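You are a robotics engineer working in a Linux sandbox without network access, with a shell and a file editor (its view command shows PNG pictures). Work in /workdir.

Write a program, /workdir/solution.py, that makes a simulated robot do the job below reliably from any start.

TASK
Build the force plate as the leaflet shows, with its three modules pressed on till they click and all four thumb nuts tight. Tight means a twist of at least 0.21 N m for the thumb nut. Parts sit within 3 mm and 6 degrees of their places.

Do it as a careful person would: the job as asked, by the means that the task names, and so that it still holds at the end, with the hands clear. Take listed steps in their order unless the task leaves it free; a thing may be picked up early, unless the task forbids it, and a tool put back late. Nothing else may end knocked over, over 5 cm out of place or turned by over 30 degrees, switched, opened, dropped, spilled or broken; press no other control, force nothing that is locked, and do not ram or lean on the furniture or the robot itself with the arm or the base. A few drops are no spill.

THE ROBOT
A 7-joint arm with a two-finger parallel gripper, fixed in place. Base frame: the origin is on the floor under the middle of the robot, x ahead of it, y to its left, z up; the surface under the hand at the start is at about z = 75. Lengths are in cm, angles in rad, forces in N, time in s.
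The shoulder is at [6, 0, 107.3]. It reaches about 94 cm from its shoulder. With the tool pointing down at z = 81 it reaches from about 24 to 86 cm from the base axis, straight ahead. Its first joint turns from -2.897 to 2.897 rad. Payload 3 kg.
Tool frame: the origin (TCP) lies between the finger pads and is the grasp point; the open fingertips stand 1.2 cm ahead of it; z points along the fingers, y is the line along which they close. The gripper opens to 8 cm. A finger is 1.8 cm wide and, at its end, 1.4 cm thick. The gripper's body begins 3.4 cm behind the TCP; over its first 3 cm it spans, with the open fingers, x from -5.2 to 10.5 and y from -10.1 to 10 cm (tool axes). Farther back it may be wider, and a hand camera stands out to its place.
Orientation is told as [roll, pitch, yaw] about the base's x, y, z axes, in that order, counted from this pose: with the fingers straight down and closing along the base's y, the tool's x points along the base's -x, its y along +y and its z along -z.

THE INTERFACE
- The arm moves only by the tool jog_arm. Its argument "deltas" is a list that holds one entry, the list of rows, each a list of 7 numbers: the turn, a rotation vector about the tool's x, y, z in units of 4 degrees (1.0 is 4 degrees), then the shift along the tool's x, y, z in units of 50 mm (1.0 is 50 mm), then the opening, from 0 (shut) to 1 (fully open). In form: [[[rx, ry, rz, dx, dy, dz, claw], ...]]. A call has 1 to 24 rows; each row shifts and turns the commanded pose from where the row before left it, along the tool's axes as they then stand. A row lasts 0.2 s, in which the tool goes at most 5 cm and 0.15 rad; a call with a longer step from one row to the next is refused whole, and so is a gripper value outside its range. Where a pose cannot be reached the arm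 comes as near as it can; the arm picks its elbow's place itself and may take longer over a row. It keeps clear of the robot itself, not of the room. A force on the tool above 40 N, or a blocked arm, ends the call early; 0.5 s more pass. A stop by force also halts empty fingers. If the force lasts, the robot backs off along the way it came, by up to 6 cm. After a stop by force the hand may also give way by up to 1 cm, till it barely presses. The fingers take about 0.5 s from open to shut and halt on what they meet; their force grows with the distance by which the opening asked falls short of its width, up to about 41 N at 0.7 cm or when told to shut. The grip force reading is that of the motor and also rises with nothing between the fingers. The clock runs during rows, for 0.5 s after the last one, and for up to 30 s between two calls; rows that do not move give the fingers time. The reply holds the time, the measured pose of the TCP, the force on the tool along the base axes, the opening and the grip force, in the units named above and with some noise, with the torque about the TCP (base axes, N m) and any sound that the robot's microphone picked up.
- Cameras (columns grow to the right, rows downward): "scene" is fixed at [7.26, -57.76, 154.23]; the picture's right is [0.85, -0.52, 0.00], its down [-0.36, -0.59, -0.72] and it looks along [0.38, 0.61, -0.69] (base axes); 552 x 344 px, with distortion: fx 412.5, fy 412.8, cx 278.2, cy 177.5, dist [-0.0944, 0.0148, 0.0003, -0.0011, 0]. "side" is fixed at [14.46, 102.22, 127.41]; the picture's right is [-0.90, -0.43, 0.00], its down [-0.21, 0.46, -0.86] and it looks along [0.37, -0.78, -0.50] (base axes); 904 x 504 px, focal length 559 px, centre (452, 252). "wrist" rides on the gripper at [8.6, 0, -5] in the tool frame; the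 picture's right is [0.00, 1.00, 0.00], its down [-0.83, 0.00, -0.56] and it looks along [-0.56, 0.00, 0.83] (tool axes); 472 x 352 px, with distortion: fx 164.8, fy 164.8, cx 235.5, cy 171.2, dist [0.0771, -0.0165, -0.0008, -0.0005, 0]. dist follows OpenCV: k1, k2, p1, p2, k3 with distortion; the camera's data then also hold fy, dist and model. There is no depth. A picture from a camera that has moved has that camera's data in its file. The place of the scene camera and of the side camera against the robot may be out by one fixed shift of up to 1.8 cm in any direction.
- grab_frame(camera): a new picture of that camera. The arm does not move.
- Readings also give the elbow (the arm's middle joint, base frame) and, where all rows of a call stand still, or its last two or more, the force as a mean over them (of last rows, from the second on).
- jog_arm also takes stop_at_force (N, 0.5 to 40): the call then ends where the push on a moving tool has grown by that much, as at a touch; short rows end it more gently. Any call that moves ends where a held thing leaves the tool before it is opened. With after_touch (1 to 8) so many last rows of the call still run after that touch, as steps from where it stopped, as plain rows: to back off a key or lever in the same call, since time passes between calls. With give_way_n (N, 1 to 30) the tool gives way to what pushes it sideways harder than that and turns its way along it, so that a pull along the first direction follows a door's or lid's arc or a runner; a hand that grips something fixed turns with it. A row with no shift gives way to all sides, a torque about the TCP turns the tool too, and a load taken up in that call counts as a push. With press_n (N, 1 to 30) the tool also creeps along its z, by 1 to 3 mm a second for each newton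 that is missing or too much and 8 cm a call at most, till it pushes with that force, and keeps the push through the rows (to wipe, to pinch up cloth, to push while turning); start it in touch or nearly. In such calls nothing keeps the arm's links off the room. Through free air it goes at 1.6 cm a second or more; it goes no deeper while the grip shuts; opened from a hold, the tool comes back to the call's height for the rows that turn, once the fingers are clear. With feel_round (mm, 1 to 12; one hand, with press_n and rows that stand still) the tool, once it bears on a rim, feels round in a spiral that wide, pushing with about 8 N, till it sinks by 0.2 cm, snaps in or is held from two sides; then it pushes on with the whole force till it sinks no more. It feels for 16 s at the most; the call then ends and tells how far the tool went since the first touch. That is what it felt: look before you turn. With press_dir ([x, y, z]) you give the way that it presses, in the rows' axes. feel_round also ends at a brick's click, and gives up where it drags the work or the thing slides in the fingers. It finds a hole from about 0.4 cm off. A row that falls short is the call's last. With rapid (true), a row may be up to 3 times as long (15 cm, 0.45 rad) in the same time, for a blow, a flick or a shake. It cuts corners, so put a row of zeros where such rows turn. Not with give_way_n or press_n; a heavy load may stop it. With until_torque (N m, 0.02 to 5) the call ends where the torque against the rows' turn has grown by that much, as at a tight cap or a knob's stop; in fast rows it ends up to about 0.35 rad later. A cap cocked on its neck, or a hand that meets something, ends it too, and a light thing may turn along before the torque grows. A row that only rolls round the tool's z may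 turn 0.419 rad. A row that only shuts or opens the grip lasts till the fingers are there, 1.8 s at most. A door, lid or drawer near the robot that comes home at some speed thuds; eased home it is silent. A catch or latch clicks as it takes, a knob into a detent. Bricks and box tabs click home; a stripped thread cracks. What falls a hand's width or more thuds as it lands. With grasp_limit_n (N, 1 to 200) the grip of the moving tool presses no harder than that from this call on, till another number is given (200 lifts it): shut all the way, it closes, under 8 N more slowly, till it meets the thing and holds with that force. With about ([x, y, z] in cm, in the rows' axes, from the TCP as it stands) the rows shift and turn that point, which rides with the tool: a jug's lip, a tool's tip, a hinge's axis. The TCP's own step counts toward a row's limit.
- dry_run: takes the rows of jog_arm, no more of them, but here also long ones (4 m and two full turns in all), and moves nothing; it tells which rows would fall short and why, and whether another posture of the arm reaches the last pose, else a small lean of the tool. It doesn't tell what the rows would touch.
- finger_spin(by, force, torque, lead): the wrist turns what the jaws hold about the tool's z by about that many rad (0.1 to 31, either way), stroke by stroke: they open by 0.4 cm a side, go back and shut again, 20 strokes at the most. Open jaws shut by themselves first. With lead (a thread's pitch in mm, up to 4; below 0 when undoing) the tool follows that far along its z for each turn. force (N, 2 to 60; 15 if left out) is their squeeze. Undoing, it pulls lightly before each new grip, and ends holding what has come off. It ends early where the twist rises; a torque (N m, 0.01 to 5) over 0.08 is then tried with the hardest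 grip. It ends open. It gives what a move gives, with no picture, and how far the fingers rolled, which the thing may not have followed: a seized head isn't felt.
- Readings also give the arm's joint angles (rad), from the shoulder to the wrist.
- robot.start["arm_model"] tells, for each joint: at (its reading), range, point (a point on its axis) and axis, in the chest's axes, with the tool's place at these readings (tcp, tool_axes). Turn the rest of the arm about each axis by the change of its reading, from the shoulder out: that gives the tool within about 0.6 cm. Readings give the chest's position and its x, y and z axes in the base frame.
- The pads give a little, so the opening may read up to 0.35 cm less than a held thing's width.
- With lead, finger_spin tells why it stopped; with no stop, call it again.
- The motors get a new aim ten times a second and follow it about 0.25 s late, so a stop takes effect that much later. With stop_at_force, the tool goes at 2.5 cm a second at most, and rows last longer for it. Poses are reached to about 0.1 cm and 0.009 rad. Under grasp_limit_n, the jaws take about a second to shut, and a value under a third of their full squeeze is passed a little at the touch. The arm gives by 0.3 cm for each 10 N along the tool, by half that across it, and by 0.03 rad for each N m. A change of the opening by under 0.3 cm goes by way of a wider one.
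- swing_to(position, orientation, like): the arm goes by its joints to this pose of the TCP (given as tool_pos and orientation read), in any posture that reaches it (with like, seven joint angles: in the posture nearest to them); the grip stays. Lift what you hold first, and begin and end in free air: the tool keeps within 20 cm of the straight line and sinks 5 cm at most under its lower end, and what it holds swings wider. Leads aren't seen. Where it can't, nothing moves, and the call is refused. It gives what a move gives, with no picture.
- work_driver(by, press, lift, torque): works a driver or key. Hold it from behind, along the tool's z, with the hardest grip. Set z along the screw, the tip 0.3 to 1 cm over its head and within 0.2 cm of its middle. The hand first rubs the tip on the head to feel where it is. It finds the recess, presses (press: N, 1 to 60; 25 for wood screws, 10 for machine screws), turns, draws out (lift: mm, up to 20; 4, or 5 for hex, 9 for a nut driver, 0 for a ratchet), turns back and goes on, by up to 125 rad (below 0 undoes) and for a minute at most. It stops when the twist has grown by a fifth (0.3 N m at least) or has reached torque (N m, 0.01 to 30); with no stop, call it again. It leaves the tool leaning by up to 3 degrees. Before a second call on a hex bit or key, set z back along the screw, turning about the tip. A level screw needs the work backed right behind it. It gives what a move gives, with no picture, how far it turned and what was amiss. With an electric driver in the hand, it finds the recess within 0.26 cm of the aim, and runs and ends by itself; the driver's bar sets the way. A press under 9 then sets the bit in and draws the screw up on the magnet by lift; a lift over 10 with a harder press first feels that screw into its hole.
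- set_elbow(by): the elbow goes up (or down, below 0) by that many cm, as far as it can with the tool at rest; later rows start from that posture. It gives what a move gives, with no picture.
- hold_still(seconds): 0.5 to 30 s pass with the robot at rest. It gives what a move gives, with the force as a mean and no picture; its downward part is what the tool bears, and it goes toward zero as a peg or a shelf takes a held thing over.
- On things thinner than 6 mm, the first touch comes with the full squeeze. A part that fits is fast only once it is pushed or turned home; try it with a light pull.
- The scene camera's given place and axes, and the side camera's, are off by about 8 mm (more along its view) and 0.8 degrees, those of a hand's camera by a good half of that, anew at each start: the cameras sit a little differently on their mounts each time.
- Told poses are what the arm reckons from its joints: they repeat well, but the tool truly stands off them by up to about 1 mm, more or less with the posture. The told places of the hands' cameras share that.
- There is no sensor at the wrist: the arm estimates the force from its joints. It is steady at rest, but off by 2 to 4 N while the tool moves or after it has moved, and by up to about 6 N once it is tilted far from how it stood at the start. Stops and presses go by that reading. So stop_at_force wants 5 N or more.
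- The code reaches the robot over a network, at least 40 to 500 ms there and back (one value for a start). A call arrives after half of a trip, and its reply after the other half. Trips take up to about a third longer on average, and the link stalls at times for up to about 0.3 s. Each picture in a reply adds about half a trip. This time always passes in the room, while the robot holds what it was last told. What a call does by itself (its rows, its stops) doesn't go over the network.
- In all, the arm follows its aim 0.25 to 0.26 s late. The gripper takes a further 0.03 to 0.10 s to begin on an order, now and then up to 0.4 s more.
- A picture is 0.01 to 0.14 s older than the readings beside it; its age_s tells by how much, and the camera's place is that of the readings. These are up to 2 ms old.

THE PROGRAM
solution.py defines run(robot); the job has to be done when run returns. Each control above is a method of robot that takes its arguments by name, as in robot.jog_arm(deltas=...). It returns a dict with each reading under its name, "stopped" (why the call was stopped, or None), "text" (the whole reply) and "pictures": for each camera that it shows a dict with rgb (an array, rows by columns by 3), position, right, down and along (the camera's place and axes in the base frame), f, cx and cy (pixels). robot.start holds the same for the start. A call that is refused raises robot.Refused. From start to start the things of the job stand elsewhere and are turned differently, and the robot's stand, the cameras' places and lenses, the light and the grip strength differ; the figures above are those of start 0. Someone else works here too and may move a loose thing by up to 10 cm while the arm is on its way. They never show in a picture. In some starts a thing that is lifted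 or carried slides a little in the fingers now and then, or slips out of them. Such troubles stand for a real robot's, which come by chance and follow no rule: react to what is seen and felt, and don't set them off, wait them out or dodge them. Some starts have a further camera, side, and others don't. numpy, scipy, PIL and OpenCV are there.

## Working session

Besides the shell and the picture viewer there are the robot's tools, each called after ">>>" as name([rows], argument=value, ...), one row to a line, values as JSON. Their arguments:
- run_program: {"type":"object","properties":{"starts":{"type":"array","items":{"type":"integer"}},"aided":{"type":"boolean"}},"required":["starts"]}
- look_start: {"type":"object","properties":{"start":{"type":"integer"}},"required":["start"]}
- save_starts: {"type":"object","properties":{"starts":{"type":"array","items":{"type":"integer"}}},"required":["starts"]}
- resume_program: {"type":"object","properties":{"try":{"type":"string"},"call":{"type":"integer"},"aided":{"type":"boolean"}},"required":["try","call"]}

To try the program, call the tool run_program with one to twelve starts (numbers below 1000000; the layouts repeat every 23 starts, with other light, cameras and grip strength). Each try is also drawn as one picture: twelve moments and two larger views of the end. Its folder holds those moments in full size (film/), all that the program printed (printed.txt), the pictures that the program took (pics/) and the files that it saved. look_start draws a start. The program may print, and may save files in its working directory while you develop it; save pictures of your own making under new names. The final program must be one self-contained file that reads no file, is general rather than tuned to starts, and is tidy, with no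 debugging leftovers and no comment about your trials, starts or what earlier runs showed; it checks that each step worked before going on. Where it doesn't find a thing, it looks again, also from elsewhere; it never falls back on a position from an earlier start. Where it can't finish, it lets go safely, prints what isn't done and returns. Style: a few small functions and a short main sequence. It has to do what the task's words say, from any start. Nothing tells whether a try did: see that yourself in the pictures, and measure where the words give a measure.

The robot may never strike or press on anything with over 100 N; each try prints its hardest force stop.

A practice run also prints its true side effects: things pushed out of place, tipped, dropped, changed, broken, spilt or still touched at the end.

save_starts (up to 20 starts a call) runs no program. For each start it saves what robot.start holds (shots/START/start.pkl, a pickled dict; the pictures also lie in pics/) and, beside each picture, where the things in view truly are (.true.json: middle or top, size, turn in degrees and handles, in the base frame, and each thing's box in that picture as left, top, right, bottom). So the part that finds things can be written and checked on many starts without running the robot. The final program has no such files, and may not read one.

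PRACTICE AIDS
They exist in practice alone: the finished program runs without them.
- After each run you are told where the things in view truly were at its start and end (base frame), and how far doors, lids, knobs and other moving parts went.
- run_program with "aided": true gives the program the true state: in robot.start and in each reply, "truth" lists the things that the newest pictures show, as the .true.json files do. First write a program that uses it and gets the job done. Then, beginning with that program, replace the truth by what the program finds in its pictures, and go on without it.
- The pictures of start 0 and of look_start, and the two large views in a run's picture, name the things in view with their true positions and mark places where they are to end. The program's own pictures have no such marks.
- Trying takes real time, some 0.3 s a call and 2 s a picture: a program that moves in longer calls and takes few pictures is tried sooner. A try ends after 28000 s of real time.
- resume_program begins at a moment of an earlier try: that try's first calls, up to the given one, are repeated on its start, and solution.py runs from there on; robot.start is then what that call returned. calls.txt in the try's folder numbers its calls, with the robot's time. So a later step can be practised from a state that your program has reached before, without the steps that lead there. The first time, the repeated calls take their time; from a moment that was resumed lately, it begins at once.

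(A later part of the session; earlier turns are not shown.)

```bash
cd /workdir; cat src/p3.py
```

```text
# ---------------------------------------------------------------- the bench

GRID = np.dstack([*np.mgrid[-110:110, -110:110], np.full((220, 220), TABLE)])
LOOKALIKES = {NUT: SENSOR, SENSOR: NUT, RING: RADIO, RADIO: RING}


def cell(points):
    index = np.int32(np.round(points) + 110).clip(0, 219)
    return index[..., 0], index[..., 1]


class Bench:
    """What is known of the table and the things on it, and the ways to move and look about."""

    def __init__(self, robot):
        self.robot, self.arm = robot, Arm(robot)
        self.correction, self.table_tone = np.eye(4), None
        self.bare = np.zeros(GRID.shape[:2], np.uint8)
        self.top = np.zeros(GRID.shape[:2], np.uint8)
        self.leaflet = np.zeros((0, 3))
        self.wall = np.eye(4)       # leads to a frame whose z is the distance from the wall behind the table
        self.base, self.base_lost = None, False
        self.home = None            # a pose high over the table and the reading there
        self.detour = DETOUR
        self.tried = []             # where the tool has already taken the part of this step
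        self.unseen = []            # where it could not be seen from just above the grasp
        self.built = []             # the steps that are done
        self.fallen = set()         # the kinds of which a part may lie any way
        self.views, self.hints = [], {}

    def picture(self):
        picture = self.robot.grab_frame(camera="wrist")["pictures"]["wrist"]
        view = View(picture, self.arm.gap, self.correction, self.table_tone)
        if self.base is not None:
            view.over_base = (abs(apply(inv(self.base), view.ground(..., TABLE + 1))) < BASE.size / 2 + 1.2).all(2)
        return view

    def place_of(self, step):
        return self.base @ HOSTS[step.host] @ step.seat

    def assembly(self):
        if self.base is None:
            return []
        return [(BASE, self.base)] + [(step.kind, self.place_of(step)) for step in self.built]

    def floor(self, point):
        """The height of the table, the base or the deck under this point."""
        return max([TABLE] + [apply(pose, kind.shape[0].corners)[0, 2] for kind, pose in self.assembly()
                              if kind in HOSTS and (abs(apply(inv(pose), point)) < kind.size / 2)[:2].all()])

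    def inland(self, points):
        """How far the points are from the table's edge."""
        return cv2.distanceTransform(self.top, cv2.DIST_L2, 3)[cell(points)]

    def clearance(self, pose, boxes):
        """How far the boxes are from the leaflet and the wall."""
        return distances(self.leaflet, pose, boxes).min(initial=lows(self.wall @ pose, boxes).min())

    def pose_cost(self, tool, opening, solids):
        cost = strain(tool)
        if cost >= BARRED:
            return cost
        boxes = hand_boxes(opening)
        room = min(self.clearance(tool, boxes) / 2 - 0.15,
                   distances(solids[solids[:, 2] > tool[2, 3] - 6], tool, boxes).min(initial=9),
                   lows(tool, boxes)[6:].min() - TABLE)
        return BARRED if room < 0.05 else cost + 6 * max(1 - room, 0) ** 3

    def solids(self):
        return np.vstack([np.zeros((0, 3))] + [surface(kind.shape, pose) for kind, pose in self.assembly()])

    def travel(self, goal, onward=()):
        """Go to the goal by a way that clears what stands tall; False if there is none. A load is carried low."""
        def bodies(tool):
            carried = [(tool @ load.held, load.kind.bounds)] if load else []
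            return [(tool, hand_boxes(arm.gap if load else 8))] + carried

        def least_height(tool):
            return tool[2, 3] - min(headroom(*body, solids) for body in bodies(tool)) + (0.7 if load else 4)

        def room(tool):
            return min(self.clearance(*body) for body in bodies(tool))

        arm, load, solids = self.arm, self.arm.load, self.solids()
        needed = min(room(arm.tool) - 0.3, room(goal) - 0.3, 2.5)
        farthest = max(to_polar(arm.tool)[1], to_polar(goal)[1])
        for widest in [farthest] + [radius for radius in (64, 54, 44) if radius < farthest]:
            poses = route(arm.tool, goal, widest)
            heights = maximum_filter1d([least_height(pose) for pose in poses], 3)
            poses = arched(poses, heights if load else np.maximum(heights, [pose[2, 3] for pose in poses]).clip(CRUISE))
            if all(room(pose) > needed for pose in poses) and arm.can_follow(poses + list(onward)):
                if arm.follow(poses, speed=11 if load else 24):
                    raise Setback("the arm was stopped on its way")
                return True
        return False

    def unfold(self):
        """Slant the hand up and away from the robot, which frees an arm that is too folded to rise straight."""
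        arm, start, solids = self.arm, to_polar(self.arm.aim), np.vstack([self.solids(), self.leaflet])
        for outward in (1, 2, 3):
            poses = [from_polar(*(start + (0, k * outward, 2 * k, 0, 0, 0))) for k in range(1, 6)]
            if all(distances(solids, pose, hand_boxes(8)).min() > 0.2 for pose in poses) and arm.can_follow(poses):
                return not arm.follow(poses, speed=6)
        return False

    def straighten(self):
        """Take up the first posture again if the elbow has wandered to one side."""
        (pose, reading), wandered = self.home, abs(self.arm.reading["joint angles"][2]) > 0.9
        if wandered and (self.travel(pose) or self.unfold() and self.travel(pose)):
            with suppress(self.robot.Refused):
                self.arm.take_posture(reading)

    def note_bare(self, view):
        """Enter in the map where this view shows the table to be bare."""
        points = GRID.reshape(-1, 3)
        pixels = np.float32(view.pixels(points)).reshape(*self.bare.shape, 2)
        bare, seen = (cv2.remap(cv2.medianBlur(np.uint8(mask), 3), pixels, None, cv2.INTER_NEAREST)
                      for mask in (view.shows("table"), view.open))
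        rays = GRID - view.camera[:3, 3]
        seen = (seen > 0) & (norm(rays, axis=2) < -2.2 * rays[..., 2])
        self.bare[seen] = bare[seen]
        _, patches, sizes, _ = cv2.connectedComponentsWithStats(
            cv2.morphologyEx(self.bare, cv2.MORPH_OPEN, np.ones((3, 3))))
        if len(sizes) > 1:
            cells = np.argwhere(patches == 1 + sizes[1:, cv2.CC_STAT_AREA].argmax())
            cv2.fillConvexPoly(self.top, cv2.convexHull(np.int32(cells[:, ::-1])), 1)

    def look_at(self, point, twist=None, height=22.0, oblique=False):
        """A view of the point from above or from one side, with about this twist; None if out of reach."""
        twist, solids, options = self.arm.twist if twist is None else twist, self.solids(), []
        stances = product((0, 15), (12,)) if oblique else product((30, 15), (1, 7, 14))
        for (lean, back), yaw in product(stances, range(0, 360, 20)):
            tool = turn(z=yaw) @ shift(-back) @ DOWN @ turn(y=lean) @ shift(*-CAMERA[:3, 3])
            tool = shift(point[0], point[1], max(TABLE, point[2] - 4) + height) @ tool
            detour = abs(to_polar(tool)[3] - twist) * (0.06 if oblique else 0.012)
            options.append((self.pose_cost(tool, 8, solids) + 0.3 * back - 0.03 * lean + detour, tool))
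        self.arm.opening = 8.0
        self.straighten()
        for cost, tool in sorted(options, key=FIRST)[:12]:
            if cost < 20 and self.travel(tool):
                view = self.picture()
                self.note_bare(view)
                return view
        return None

    def sweep(self, radius):
        """Views from high over the near edge of the table, from its one end to the other."""
        eye, sight = (np.array(self.robot.start["pictures"]["scene"][key]) for key in ("position", "along"))
        middle, views = heading(eye + sight * (TABLE - eye[2]) / sight[2] - SHOULDER), []
        for azimuths in (np.arange(middle, 140, 22), np.arange(middle - 22, -140, -22)):
            for azimuth in azimuths:
                ahead = self.top[cell([from_polar(azimuth, reach, TABLE)[:3, 3] for reach in range(30, 90)])]
                if views and ahead.sum() < 10 or not self.travel(from_polar(azimuth, radius, TABLE + 27)):
                    break
                views.append(self.picture())
                self.note_bare(views[-1])
                self.table_tone = views[0].table_tone
                self.home = self.home or (self.arm.tool, self.arm.reading)
        return views

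    def survey(self):
        """Find the base and the leaflet, and learn how the camera sits."""
        for radius in (42, 50):
            views = self.sweep(radius)
            score, base = max((found for view in views for found in spot(view, BASE)),
                              key=FIRST, default=(0, None))
            if score > 0.6:
                break
        else:
            raise Setback("the base was not found")
        self.base = base
        self.place_leaflet(views)
        close = []
        for twist, side, lean in ((-80, 4, 0), (0, -4, 15), (90, 4, 0), (175, -4, 15)):
            yaw = to_polar(base)[0] + twist
            tool = shift(*base[:2, 3], CRUISE + 1) @ turn(z=yaw) @ shift(lean / 5 - 3, side) @ DOWN @ turn(y=lean)
            if self.pose_cost(tool, 8, self.solids()) < 5 and self.travel(tool):
                close.append(self.picture())
        showing = [view for view in close + views if overlap(view, BASE, base) > 0.6]
        self.correction, self.base = calibrate(showing, right_way_round(showing, base))
        for view in views + close:
            view.correct(self.correction)
        self.place_leaflet(views)

    def place_leaflet(self, views):
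        """Note points just in front of the sheet and on the sides of its stand, and the wall behind it."""
        score, pose = find_leaflet(views, self.base[:3, 3])
        if score > 5000:
            sheet = apply(pose, [(x, y, min(x / 8, 0.9)) for x, y in product(range(0, 33, 2), range(-21, 22, 2))])
            sides = sheet.reshape(17, 22, 3)[:, [0, -1]].reshape(-1, 3)
            stand = [sides - share * (sides - TABLE) * (0, 0, 1) for share in np.linspace(0, 1, 8)]
            self.leaflet = np.vstack([sheet] + stand)
            table = GRID[self.top > 0] * (1, 1, 0)
            across = unit(table[norm(table, axis=1) < norm(table, axis=1).min() + 7].mean(0))
            self.wall = shift(z=(sheet @ across).max() + 6) @ turn(y=90) @ turn(z=-heading(across))

    def scan(self, offset):
        """Look the whole table over from above."""
        self.views, self.hints = [], {}
        for radius, way in ((38, 1), (58, -1), (78, 1)):
            pitch = np.degrees(22 / radius)
            for azimuth in np.arange(offset * pitch - 140, 140, pitch)[::way]:
                point = from_polar(azimuth, radius, TABLE)[:3, 3]
                if self.is_in_bounds(point) and (view := self.look_at(point, height=25)):
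                    self.views.append(view)

    def is_in_bounds(self, point):
        """Whether the point is on the table, and neither under the leaflet nor at the wall."""
        raised = self.leaflet[self.leaflet[:, 2] > TABLE + 5]
        covered = norm((raised - point)[:, :2], axis=1).min(initial=9) < 1.1
        return self.top[cell(point)] and apply(self.wall, point)[2] > 0 and not covered

    def is_loose(self, view, kind, pose):
        """Whether a part seen at this pose can be one that is still to be built in."""
        middle = apply(pose, kind.middle)
        taken = [apply(place, other.middle) for other, place in self.assembly()
                 if other in (kind, LOOKALIKES.get(kind))]
        if kind is PEG:
            taken += list(surface(BASE.shape[1:4], self.base))
        sight = unit(middle - view.camera[:3, 3])
        near = any(norm(np.cross(point - middle, sight)) < 1.3 for point in taken)
        return self.is_in_bounds(middle) and not near

    def places_to_look(self, kind):
        """Where the last scan showed something like this kind, likeliest first."""
        if kind not in self.hints:
            found = [item for view in self.views for item in self.identify(view, kind, 32)]
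            self.hints[kind] = []
            for score, pose in sorted(found, key=FIRST, reverse=True):
                point = apply(pose, kind.middle)
                if score > 0.15 and all(norm(point - other) > 3 for other in self.hints[kind]):
                    self.hints[kind].append(point)
            del self.hints[kind][7:]
        return self.hints[kind]

    def rivalry(self, view, kind, poses, radius=18):
        """For each pose, how well the part that looks like this kind fits there."""
        other = LOOKALIKES.get(kind)
        rivals = recognise(view, other, radius, self.floor, False) if other and poses else []
        return [max((score for score, place in rivals if norm(apply(place, other.middle) - middle) < 2.5), default=0)
                for middle in (apply(pose, kind.middle) for pose in poses)]

    def identify(self, view, kind, radius):
        """(score, pose) of the loose parts of this kind within a radius of the camera, best first."""
        found = [item for item in recognise(view, kind, radius, self.floor, kind in self.fallen)
                 if self.is_loose(view, kind, item[1])]
        rivals = self.rivalry(view, kind, [pose for _, pose in found], radius)
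        return [item for item, rival in zip(found, rivals) if rival < max(item[0], 0.55)]

    def examine(self, kind, hint, rejected):
        """Look for a part round this point: (view from straight above it, pose), or None."""
        def promise(score, pose):
            middle = apply(pose, kind.middle)
            return score - 0.01 * norm((middle - point)[:2]) + 0.4 * (score > 0.45 and self.floor(middle) > TABLE)

        def candidates(view):
            return [(score, pose) for score, pose in (self.identify(view, kind, 18) if view else [])
                    if score > 0.2 and all(norm((apply(pose, kind.middle) - other)[:2]) > 2 for other in rejected)]

        point, twist = hint, None
        for _ in range(5):
            view = self.look_at(point, twist)
            found = candidates(view)
            if view and not found and kind in self.fallen:
                found = candidates(self.look_at(point, oblique=True))
            if not found:
                return None
            score, pose = max(found, key=lambda item: promise(*item))
            aim, point = point, apply(pose, kind.middle)
            if norm((point - aim)[:2]) > 3:
                if all(norm((apply(place, kind.middle) - aim)[:2]) > 3 for _, place in found):
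                    rejected.append(aim)
                continue
            if kind in self.fallen:
                height = 20 if kind in (DECK, PINE) else 17
                views = [self.look_at(point, side, height, oblique=True) for side in np.linspace(*TWISTS, 4)]
                views = [view, *filter(None, views)]
                score, pose = study(views, kind, pose, self.floor(point))
                score *= score > np.mean([self.rivalry(side, kind, [pose]) for side in views])
            if score > (0.2 if kind in self.fallen else 0.45):
                return view, pose
            if kind in self.fallen or twist is not None:
                rejected.append(point)
                if norm((point - hint)[:2]) < 3:
                    return None
                point = hint
            twist = self.arm.other_twist
        return None

    def find(self, kind):
        """Try the likely places, then look the table over anew, at last for a part that lies any way."""
        for offset in (None, 0.0, 0.5, 0.25):
            if offset:
                self.fallen.add(kind)
            if offset is not None:
                self.scan(offset)
            hints, rejected = self.places_to_look(kind), []
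            while hints:
                if found := self.examine(kind, hints.pop(0), rejected):
                    return found
        raise Missing(f"no {kind.name} was found")

    def clutter(self, view, kind, pose):
        """Points on the tops of whatever stands round a part, with heights guessed from the colours."""
        height = np.zeros(view.open.shape, np.float32)
        for colour, tall in HEIGHTS.items():
            height[view.shows(colour)] = tall
        known = np.any([view.cover(thing.shape, place) for thing, place in [(kind, pose), *self.assembly()]], axis=0)
        height = cv2.medianBlur(height * ~grown(known, 3), 5) * (self.inland(view.ground(..., TABLE)) > 1)
        points = view.ground(height > 0, TABLE + height[height > 0])
        middle = apply(pose, kind.middle)
        points = points[(norm(points - middle, axis=1) < 18) & (points[:, 2] > self.floor(middle) + 0.4)]
        return points[np.unique(np.round(points / 0.5), axis=0, return_index=True)[1]]

    def locate(self, view, host, in_front=()):
        """The pose of the base or the deck in a close view. The base is loose and may have crept."""
        others = [item for item in self.assembly() if item[0] is not host] + list(in_front)
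        support, pose = refit([view], host, self.base @ HOSTS[host], (1, 1, 0.05, 0.1, 0.1, 4), others)
        if support < 0.3:
            self.base_lost = True
            raise Setback(f"the {host.name} is not where it was")
        base = pose @ inv(HOSTS[host])
        self.base = shift(*base[:2, 3], TABLE) @ turn(z=heading(base[:, 0]))
        return pose

    def find_base(self):
        """Look at the whole base, which may have been moved."""
        def cover(base):
            return sum(overlap(view, kind, base @ HOSTS[kind]) for kind, _ in self.assembly() if kind in HOSTS)

        self.base_lost = False
        if view := self.look_at(self.base[:3, 3], self.arm.other_twist, height=24):
            guesses = self.base, climb(cover, self.base, BASE)[1]
            self.base = max(guesses, key=lambda base: refit([view], BASE, base, ON_TABLE)[0])
            self.locate(view, BASE)

    def things_round(self, point):
        """Points over the patches near this point where the table is not bare, the base apart."""
        taken = cv2.morphologyEx(self.top & ~self.bare, cv2.MORPH_OPEN, np.ones((2, 2)))
        points = GRID[taken > 0] + (0, 0, 3)
        off_base = (abs(apply(inv(self.base), points)) > BASE.size / 2 + 3).any(1)
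        return points[off_base & (norm(points - point, axis=1) < 20)]

    def free_spot(self, kind):
        """The middle of the widest bare patch of table within easy reach, and the clutter round it."""
        room = cv2.distanceTransform(self.bare & self.top, cv2.DIST_L2, 3)
        radius = norm((GRID - SHOULDER)[..., :2], axis=2)
        room -= (abs(radius - 49) - 3).clip(0) if kind.slender else 0.5 * (abs(radius - 58) - 10).clip(0)
        point = GRID.reshape(-1, 3)[room.argmax()]
        return point, self.things_round(point)


# ---------------------------------------------------------------- building

def landings(bench, grasp, goal, solids):
    """(cost, pose) for each way in which the hand can bring the held part to its goal, best first."""
    if norm(swing(grasp.held[:3, 2], (0, 0, -1))) > grasp.kind.aslant:
        return []
    options, clutter, opening = [], bench.things_round(goal[:3, 3]), grasp.width + 0.8
    for spin in grasp.kind.spins:
        tool = goal @ spin @ inv(grasp.held)
        unwound = 0.02 * abs(to_polar(tool)[3] - TWISTS[1]) if grasp.kind.thread else 0
        cost = bench.pose_cost(tool, opening, solids) + crowding(clutter, tool, opening)
        options.append((cost + droop(tool) + unwound, goal @ spin))
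    return sorted((item for item in options if item[0] < BARRED), key=FIRST)


def resting_poses(bench, grasp, free_spot, solids):
    """(cost, pose) for setting the held part down to take it anew: nearer upright, else head to the left."""
    kind, (point, clutter), options = grasp.kind, free_spot, []
    for lean in [*LEANS, 60] if kind.slender else LEANS:
        hand = DOWN @ turn(y=lean)
        part = hand @ grasp.held
        topple = norm(kind.settling(part))
        if topple > (3.5 if kind.slender and abs(part[2, 2]) > 0.5 else 12):
            continue
        lowest = min(kind.lowest(part), tip_height(hand, grasp.width) - 0.25)
        centred = shift(*-apply(part, kind.middle)[:2], -lowest) @ hand
        for yaw in range(0, 360, 30):
            tool = shift(*point) @ turn(z=yaw) @ centred
            pose = tool @ grasp.held
            if abs(pose[2, 2]) > 0.5 or 50 < (heading(pose[:, 2]) - heading(point - SHOULDER)) % 360 < 130:
                cost = bench.pose_cost(tool, grasp.opening, solids) + 0.3 * crowding(clutter, tool, grasp.opening)
                upset = (1 - pose[2, 2]) * (2 + bench.detour if kind.slender else 25)
                options.append((cost + droop(tool) + bench.detour + 0.3 * topple + upset, pose))
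    return sorted((item for item in options if item[0] < BARRED), key=FIRST)


def plan(bench, kind, view, pose, goal):
    """(grasp, whether it leads straight to the goal) to try, best first."""
    clutter, solids, free_spot = bench.clutter(view, kind, pose), bench.solids(), bench.free_spot(kind)
    middle, options, best, known = apply(pose, kind.middle), [], BARRED, {}
    for grasp in grasps(kind, pose, bench.floor(middle)):
        if grasp.cost > best + 3:
            break
        if bench.inland(apply(grasp.tool @ grasp.held, kind.middle)) < min(bench.inland(middle) - 0.5, 4):
            continue
        openings = np.arange(grasp.opening, grasp.width, -2.6)
        grasp.cost += max(bench.pose_cost(grasp.tool, opening, solids) for opening in openings)
        grasp.cost += DETOUR * (strain(shift(z=CRUISE - grasp.tool[2, 3]) @ grasp.tool) >= BARRED)
        grasp.cost += 5 * sum(norm((grasp.tool - tool) * (2, 2, 2, 1)) < 1.5 for tool in bench.tried)
        if grasp.cost >= min(best + 3, BARRED):
            continue
        grasp.cost += max(crowding(clutter, grasp.tool, opening) for opening in openings)
        if grasp.cost > best + 3:
            continue
        key = grasp.width, *np.round(grasp.held[:3, 2:] * (50, 4)).ravel()
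        if key not in known:
            seats = landings(bench, grasp, goal, solids)
            detour = kind is not DECK and bench.detour < min([best - grasp.cost + 3, *map(FIRST, seats)])
            known[key] = (True, seats), (False, resting_poses(bench, grasp, free_spot, solids) if detour else [])
        for direct, targets in known[key]:
            if targets:
                options.append((grasp.cost + targets[0][0], grasp, direct))
                best = min(best, options[-1][0])
    return [option[1:] for option in sorted(options, key=FIRST)]


def shoves(bench, kind, view, pose):
    """(start, end) of the ways for the shut fingers to push a part into the open, best first."""
    solids, clutter, middle = bench.solids(), bench.clutter(view, kind, pose), apply(pose, kind.middle)
    corners, floor, options = apply(pose, kind.corners), bench.floor(middle), []
    walls = np.vstack([clutter, solids[solids[:, 2] > floor + 0.3], bench.leaflet]) * (1, 1, 0) + middle * (0, 0, 1)
    for way in heading(pose[:, 1]) + np.arange(0, 360, 22.5):
        ahead = turn(z=way)[:3, 0]
        room = np.array([distances(walls - step * ahead, pose, kind.bounds) for step in (2, 4, 6)])
        end, start = middle + 6 * ahead, middle - (((middle - corners) @ ahead).max() + 2) * ahead
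        outcome = (np.log1p((4 - room[-1]).clip(0).sum()) - 10 * room.min(initial=-0.2)
                   + 0.5 * max(15 - bench.inland(end), 0) + 0.1 * abs(to_polar(shift(*end))[1] - 58))
        for twist, lean, tip in product(range(0, 360, 90), (0, -20, 20), (floor + 0.35, corners[:, 2].max() - 0.6)):
            hand = turn(z=way + twist) @ DOWN @ turn(y=lean)
            tools = [shift(*(start + step * ahead)[:2], tip - tip_height(hand, 0)) @ hand for step in (0, 3.5, 7)]
            cost = max(bench.pose_cost(tool, 0, solids) + crowding(clutter, tool, 0) for tool in tools)
            options.append((outcome + cost + 0.03 * abs(lean) + tip - floor, tools[::2]))
    return [tools for cost, tools in sorted(options, key=FIRST) if cost < BARRED]
```

```bash
cd /workdir; cat src/p4.py; bash dev/build.sh; awk 'length>120' dev/sol.py
```

```text
def approach(bench, kind, view, pose, goal):
    """Bring the open hand over a part and look again: (grasp, whether it leads straight to the goal)."""
    for _ in range(2):
        for grasp, direct in plan(bench, kind, view, pose, goal)[:30]:
            bench.arm.opening = grasp.opening
            if bench.travel(shift(z=4.5) @ grasp.tool, [grasp.tool]):
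                break
        else:
            raise Cramped("it is out of reach")
        close = bench.picture()
        former, pose = pose, (refit if kind is DECK else fit)([view, close], kind, pose, kind.play)[1]
        if overlap(close, kind, pose) < 0.5 and fit([close], kind, pose, [0.03] * 6, reaches=(2,))[0] < 0.45:
            if any(norm(former[:3, 3] - point) < 1 for point in bench.unseen):
                return grasp, direct
            bench.unseen.append(former[:3, 3])
            raise Moved("it is not seen where it was")
        if norm(swing(former[:3, 2], pose[:3, 2])) < 4:
            break
    grasp.tool[:3, 3] = apply(pose @ inv(former), grasp.tool[:3, 3])
    return grasp, direct


def take(arm, grasp):
    if arm.lower(grasp.tool, 10) > 0.5:
        raise Cramped("something is in the way of the fingers")
    if arm.set_opening(0) or not -0.4 < arm.gap - grasp.width < 0.8:
        arm.set_opening(grasp.opening)
        arm.follow([grasp.tool, shift(z=4.5) @ grasp.tool], speed=6)
        raise Cramped("the fingers did not get a good hold")
    x, _, z = step_between(arm.tool, grasp.tool)[:3]
    grasp.held = shift(x, 0, z) @ grasp.held
    arm.load = grasp
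    arm.rise(5, speed=6)


def shove(bench, kind, view, pose):
    """Gently push a part that cannot be taken where it lies into the open."""
    arm = bench.arm
    arm.opening = 0
    for start, end in shoves(bench, kind, view, pose)[:20]:
        if bench.travel(shift(z=4.5) @ start, [start, end]):
            if arm.lower(start, 8) < 0.5:
                arm.follow([end], speed=2.5, stop_at_force=10)
            return arm.rise(5)


def in_hand(view, grasp):
    """The pose of the held part in the tool's frame. It may have slid down, and the deck may sag."""
    kind, expected = grasp.kind, view.tool @ grasp.held
    play = (1, 1, 1, 5, 5, 3) if kind is DECK else (0.05, 0.05, 0.3, 0.3, 0.3, 0.3)
    support, pose = max((fit([view], kind, shift(z=-slide) @ expected, play) for slide in (0, 0.5)), key=FIRST)
    if support < (0.12 if kind.slender else 0.25):
        raise Setback("it does not sit well in the fingers")
    if kind is not DECK:
        slide = (expected - pose)[2, 3]
        pose = shift(z=-slide * (slide > 0.25 and support > 0.8 and not kind.slender)) @ expected
    return inv(view.tool) @ pose


def carry(bench, targets, height):
    """Bring the held part to this height above the first of the targets in reach, and tell which that is."""
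    for _, target in targets:
        goal = target @ inv(bench.arm.load.held)
        if bench.travel(shift(z=height) @ goal, [goal]):
            return target
    raise Setback("its place is out of reach")


def set_down(bench):
    """Set the held part down on a free spot, so that it can be taken in a better way."""
    arm, grasp = bench.arm, bench.arm.load
    target = carry(bench, resting_poses(bench, grasp, bench.free_spot(grasp.kind), bench.solids()), 3)
    arm.lower(target @ inv(grasp.held), 7, speed=1.5)
    arm.release()
    bench.detour += DETOUR


def put_back(bench):
    """Set down what is held, on a free spot or where it came from, and bring the hand up."""
    arm = bench.arm
    if arm.load and arm.load.kind is not DECK:
        with suppress(Setback):
            set_down(bench)
    if grasp := arm.load:
        bench.travel(shift(z=4.5) @ grasp.tool)
        arm.lower(shift(z=grasp.tool[2, 3] - arm.aim[2, 3]) @ arm.aim, 8)
    with suppress(Setback):
        arm.release()
        arm.rise(max(CRUISE - arm.aim[2, 3], 0))


def line_up(bench, host, seat):
    """Hold the part just above its seat, going by a picture of both; the tool's pose when it is home."""
    grasp, view = bench.arm.load, bench.picture()
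    grasp.held = in_hand(view, grasp)
    hidden = grasp.kind is DECK
    place = bench.base if hidden else bench.locate(view, host, [(grasp.kind, view.tool @ grasp.held)])
    goal = place @ seat @ inv(grasp.held)
    bench.arm.follow([shift(z=grasp.kind.entry + 0.4) @ goal], speed=5)
    return goal


def work_in(arm, kind, goal):
    """Lower the held part, feeling for its seat where it catches; how far it stays short of the goal."""
    short = arm.lower(goal, 7, speed=1.5)
    if short > 0.15:
        short = arm.press(9) - goal[2, 3]
    if short > (0.15 if kind.thread else 0.4 if kind.clicks else 0.25):
        short = arm.press(10, feel_round=4) - goal[2, 3]
    if kind is DECK and short < 1:
        rocking = np.sin(np.outer(np.linspace(0, 2 * np.pi, 25), (2, 3, 0, 0, 0, 4))) * (0.15, 0.15, 0, 0, 0, 0.8)
        short = arm.press(8, np.diff(rocking, axis=0)) - goal[2, 3]
    if kind.clicks and short < kind.entry - 0.25:
        short = arm.press(24) - goal[2, 3]
    if kind.fenced and short < 0.25:
        arm.follow([shift(*(goal - arm.aim)[:2, 3] / 2) @ arm.aim])
    return short


def start_thread(bench):
    """Give the held nut its first part of a turn, so that it stays on its stud."""
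    arm, solids = bench.arm, bench.solids()
    nut = shift(*(arm.aim @ arm.load.held)[:3, 3])
    poses = [nut @ shift(z=THREAD_PITCH * angle / 360) @ turn(z=angle) @ inv(nut) @ arm.aim
             for angle in range(-8, -190, -8)]
    arm.follow([arm.aim, *takewhile(lambda tool: bench.pose_cost(tool, NUT_OPENING, solids) < BARRED, poses)])


def put_in(bench, step):
    """Set the held part on its seat and let go of it."""
    arm, kind = bench.arm, step.kind
    targets = landings(bench, arm.load, bench.place_of(step) @ shift(z=kind.thread), bench.solids())
    seat = inv(bench.base @ HOSTS[step.host]) @ carry(bench, targets, kind.entry + 2.5)
    arm.sounds = ""
    for _ in range(3):
        short = work_in(arm, kind, line_up(bench, step.host, seat))
        if short < (0.7 if kind.slender else 0.25) or "snap" in arm.sounds:
            if kind.thread:
                start_thread(bench)
            return arm.release()
        arm.rise(max(kind.entry + 2.5 - short, 1))
    raise Setback("it would not go in")


def standing_proud(bench, step, nearby=False):
    """How far above its seat the part is seen to sit, at its highest corner; infinite if it is not there."""
    kind, slack = step.kind, 0.03 if step.kind.round or step.kind.clicks else 0.3
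    for stay in (nearby and kind is not DECK, False):
        pose = bench.place_of(step)
        if view := bench.picture() if stay else bench.look_at(pose[:3, 3], bench.arm.other_twist, 19, oblique=True):
            pose = bench.locate(view, step.host, [(kind, pose)]) @ step.seat
            support, found = max((fit([view], kind, pose @ shift(z=z), (slack, slack, 0.5, 0.7, 0.7, 3),
                                      others=bench.assembly(), reaches=(4, 3, 2)) for z in (0, 0.4, 0.8)), key=FIRST)
            errors = apply(inv(pose) @ found, kind.corners) - kind.corners
            *aside, height = errors.mean(0)
            patch = view.label(kind.colour)[view.cover(kind.shape[:1], found)]
            present = support > 0.45 and (patch == 3).sum() > 0.18 * (patch > 0).sum()
            if present and norm(aside) < (0.24 if kind.fenced else 0.3) and height > -0.35:
                return errors[:, 2].max() if kind is DECK else height
    return np.inf


def press_home(bench, step):
    """Press a part into its seat with the shut fingers."""
    arm, solids = bench.arm, bench.solids()
    top = bench.place_of(step) @ shift(z=step.kind.corners[:, 2].max() + 1.2)
    tools = [top @ turn(z=yaw) @ DOWN for yaw in range(0, 360, 15)]
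    tool = min(tools, key=lambda pose: bench.pose_cost(pose, 0, solids))
    arm.opening = 0
    if bench.travel(shift(z=2) @ tool, [tool]):
        arm.lower(tool, 7)
        for force in (28, 34) if step.kind.clicks else (10,):
            if "snap" not in arm.sounds:
                arm.press(force)
        arm.rise(5)
    arm.set_opening(8)


def free_arc(bench, place):
    """The ends of the widest range of twist through which the hand can turn at this polar position."""
    twists, solids = np.arange(TWISTS[0], TWISTS[1] + 1, 15), bench.solids()
    free = twists[[bench.pose_cost(from_polar(*place, twist), NUT_OPENING, solids) < BARRED for twist in twists]]
    arc = max(np.split(free, np.flatnonzero(np.diff(free) > 15) + 1), key=len)
    if len(arc) < 3:
        raise Setback("the hand has no room to turn it")
    return arc[0], arc[-1]


def feel_centre(arm, place):
    """Correct the polar position of a gripped nut by how far it draws the hand along the closing line."""
    tool = from_polar(*place, arm.twist)
    place[:2] = to_polar(tool @ shift(y=step_between(tool, arm.tool)[1]))[:2]


def stroke(arm, place, arc, angle, **options):
    """Grip a nut, turn it by up to this angle and let go: (how far the hand turned, why it was stopped)."""
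    if arm.twist < arc[0] + 85:
        arm.twist_to(arc[1])
    start = arm.twist
    arm.follow([from_polar(*place, start)], speed=6)
    if arm.set_opening(0):      # a stop by force halts the fingers
        arm.set_opening(0)
    if abs(arm.gap - NUT.grips[0][3]) > 0.3:
        arm.release()
        raise Setback("it has left its stud")
    feel_centre(arm, place)
    stopped = arm.twist_to(max(start - angle, arc[0]), **options)
    if not stopped:
        feel_centre(arm, place)
    arm.set_opening(NUT_OPENING)
    return start - arm.twist, stopped


def tighten(bench, step, height):
    """Screw a nut down till it resists three times running, then pull it up with the fingers slipping."""
    arm, place = bench.arm, to_polar(shift(z=1.9) @ bench.place_of(step))[:3]
    arc = free_arc(bench, place)
    tool, arm.opening = from_polar(*place, arc[1]), NUT_OPENING
    bench.straighten()
    if not bench.travel(shift(z=3.1) @ tool) or arm.lower(tool, 10) > 0.4:
        raise Setback("the hand cannot get round it")
    turns_left, stops, resisted = min(height + 0.2, NUT.thread) / THREAD_PITCH, 0, False
    while turns_left > -1 and stops < 3:
        limits = {"stride": 16, "until_torque": TIGHT} if turns_left < 1.5 else {}
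        angle, stopped = stroke(arm, place, arc, 360, sink=THREAD_PITCH, **limits)
        turns_left -= max(angle, 20) / 360
        stops = stops * (angle < 75) + 1 if stopped and turns_left < 1.1 else 0
        resisted |= stops > 0
    for count in range(1, 7):
        _, stopped = stroke(arm, place, arc, 90)
        if count >= 3 and not stopped:      # a stop can jerk the nut back, so the last stroke must run through
            break
    arm.rise(4)
    if not resisted:
        raise Setback("it turns without getting tight")


def make_fast(bench, step):
    """Check that a part has been put in, and click or screw it home."""
    kind = step.kind
    height = standing_proud(bench, step, nearby=True)
    loose = kind.thread or kind.clicks and "snap" not in bench.arm.sounds or kind.slender and height > 0.25
    if loose and height < np.inf:
        if kind.thread:
            tighten(bench, step, height)
        else:
            press_home(bench, step)
        height = standing_proud(bench, step, nearby=True)
    if height > (0.6 if kind.clicks else 0.4 if kind in (DECK, PINE) else 0.25):
        raise Setback("it stands proud of its seat" if height < np.inf else "it is not seen in its place")
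    if kind.clicks and "snap" not in bench.arm.sounds:
        raise Setback("it has not clicked")


def is_on_seat(kind, pose, goal):
    x, y, z = (inv(goal) @ pose)[:3, 3]
    return pose[2, 2] > 0.99 and np.hypot(x, y) < (0.15 if kind.fenced else 0.3) and z < kind.perch


def fetch(bench, step, view, pose):
    """Take a part and put it in; False if it had to be set down on the way, to be taken anew."""
    grasp, direct = approach(bench, step.kind, view, pose, bench.place_of(step))
    bench.tried.append(grasp.tool)
    take(bench.arm, grasp)
    if direct:
        put_in(bench, step)
    else:
        set_down(bench)
    return direct


def mount(bench, step):
    """Do one step of the leaflet, beginning anew whenever something goes wrong."""
    arm, kind = bench.arm, step.kind
    bench.detour, bench.tried, bench.unseen, balks = DETOUR, [], [], 0
    for attempt in range(20):
        try:
            over_seat = attempt and norm((arm.tool - bench.place_of(step))[:2, 3]) < 3 and not arm.load
            if attempt:
                put_back(bench)
                bench.places_to_look(kind).insert(0, np.r_[arm.tool[:2, 3], TABLE])
            if bench.base_lost or kind is DECK:
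                bench.find_base()
            if over_seat and standing_proud(bench, step) < kind.perch:
                bench.hints[kind].pop(0)
                return make_fast(bench, step)
            view, pose = bench.find(kind)
            if balks > 1:
                balks = 0
                shove(bench, kind, view, pose)
            elif is_on_seat(kind, pose, bench.place_of(step)) or fetch(bench, step, view, pose):
                return make_fast(bench, step)
        except Setback as trouble:
            print(f"{kind.name}: {trouble}; trying again")
            balks = balks + 1 if isinstance(trouble, Cramped) else 0
            if not isinstance(trouble, Moved):
                bench.fallen.add(kind)
    raise Setback(f"the {kind.name} could not be put in place")


def run(robot):
    bench = Bench(robot)
    try:
        bench.survey()
        for step in STEPS:
            mount(bench, step)
            bench.built.append(step)
        print("The force plate is built.")
    except (Setback, Missing, robot.Refused) as trouble:
        print(f"Stopped: {trouble}. Not done:", ", ".join(step.kind.name for step in STEPS[len(bench.built):]))
    with suppress(Setback, robot.Refused):
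        put_back(bench)
1673 dev/sol.py
```

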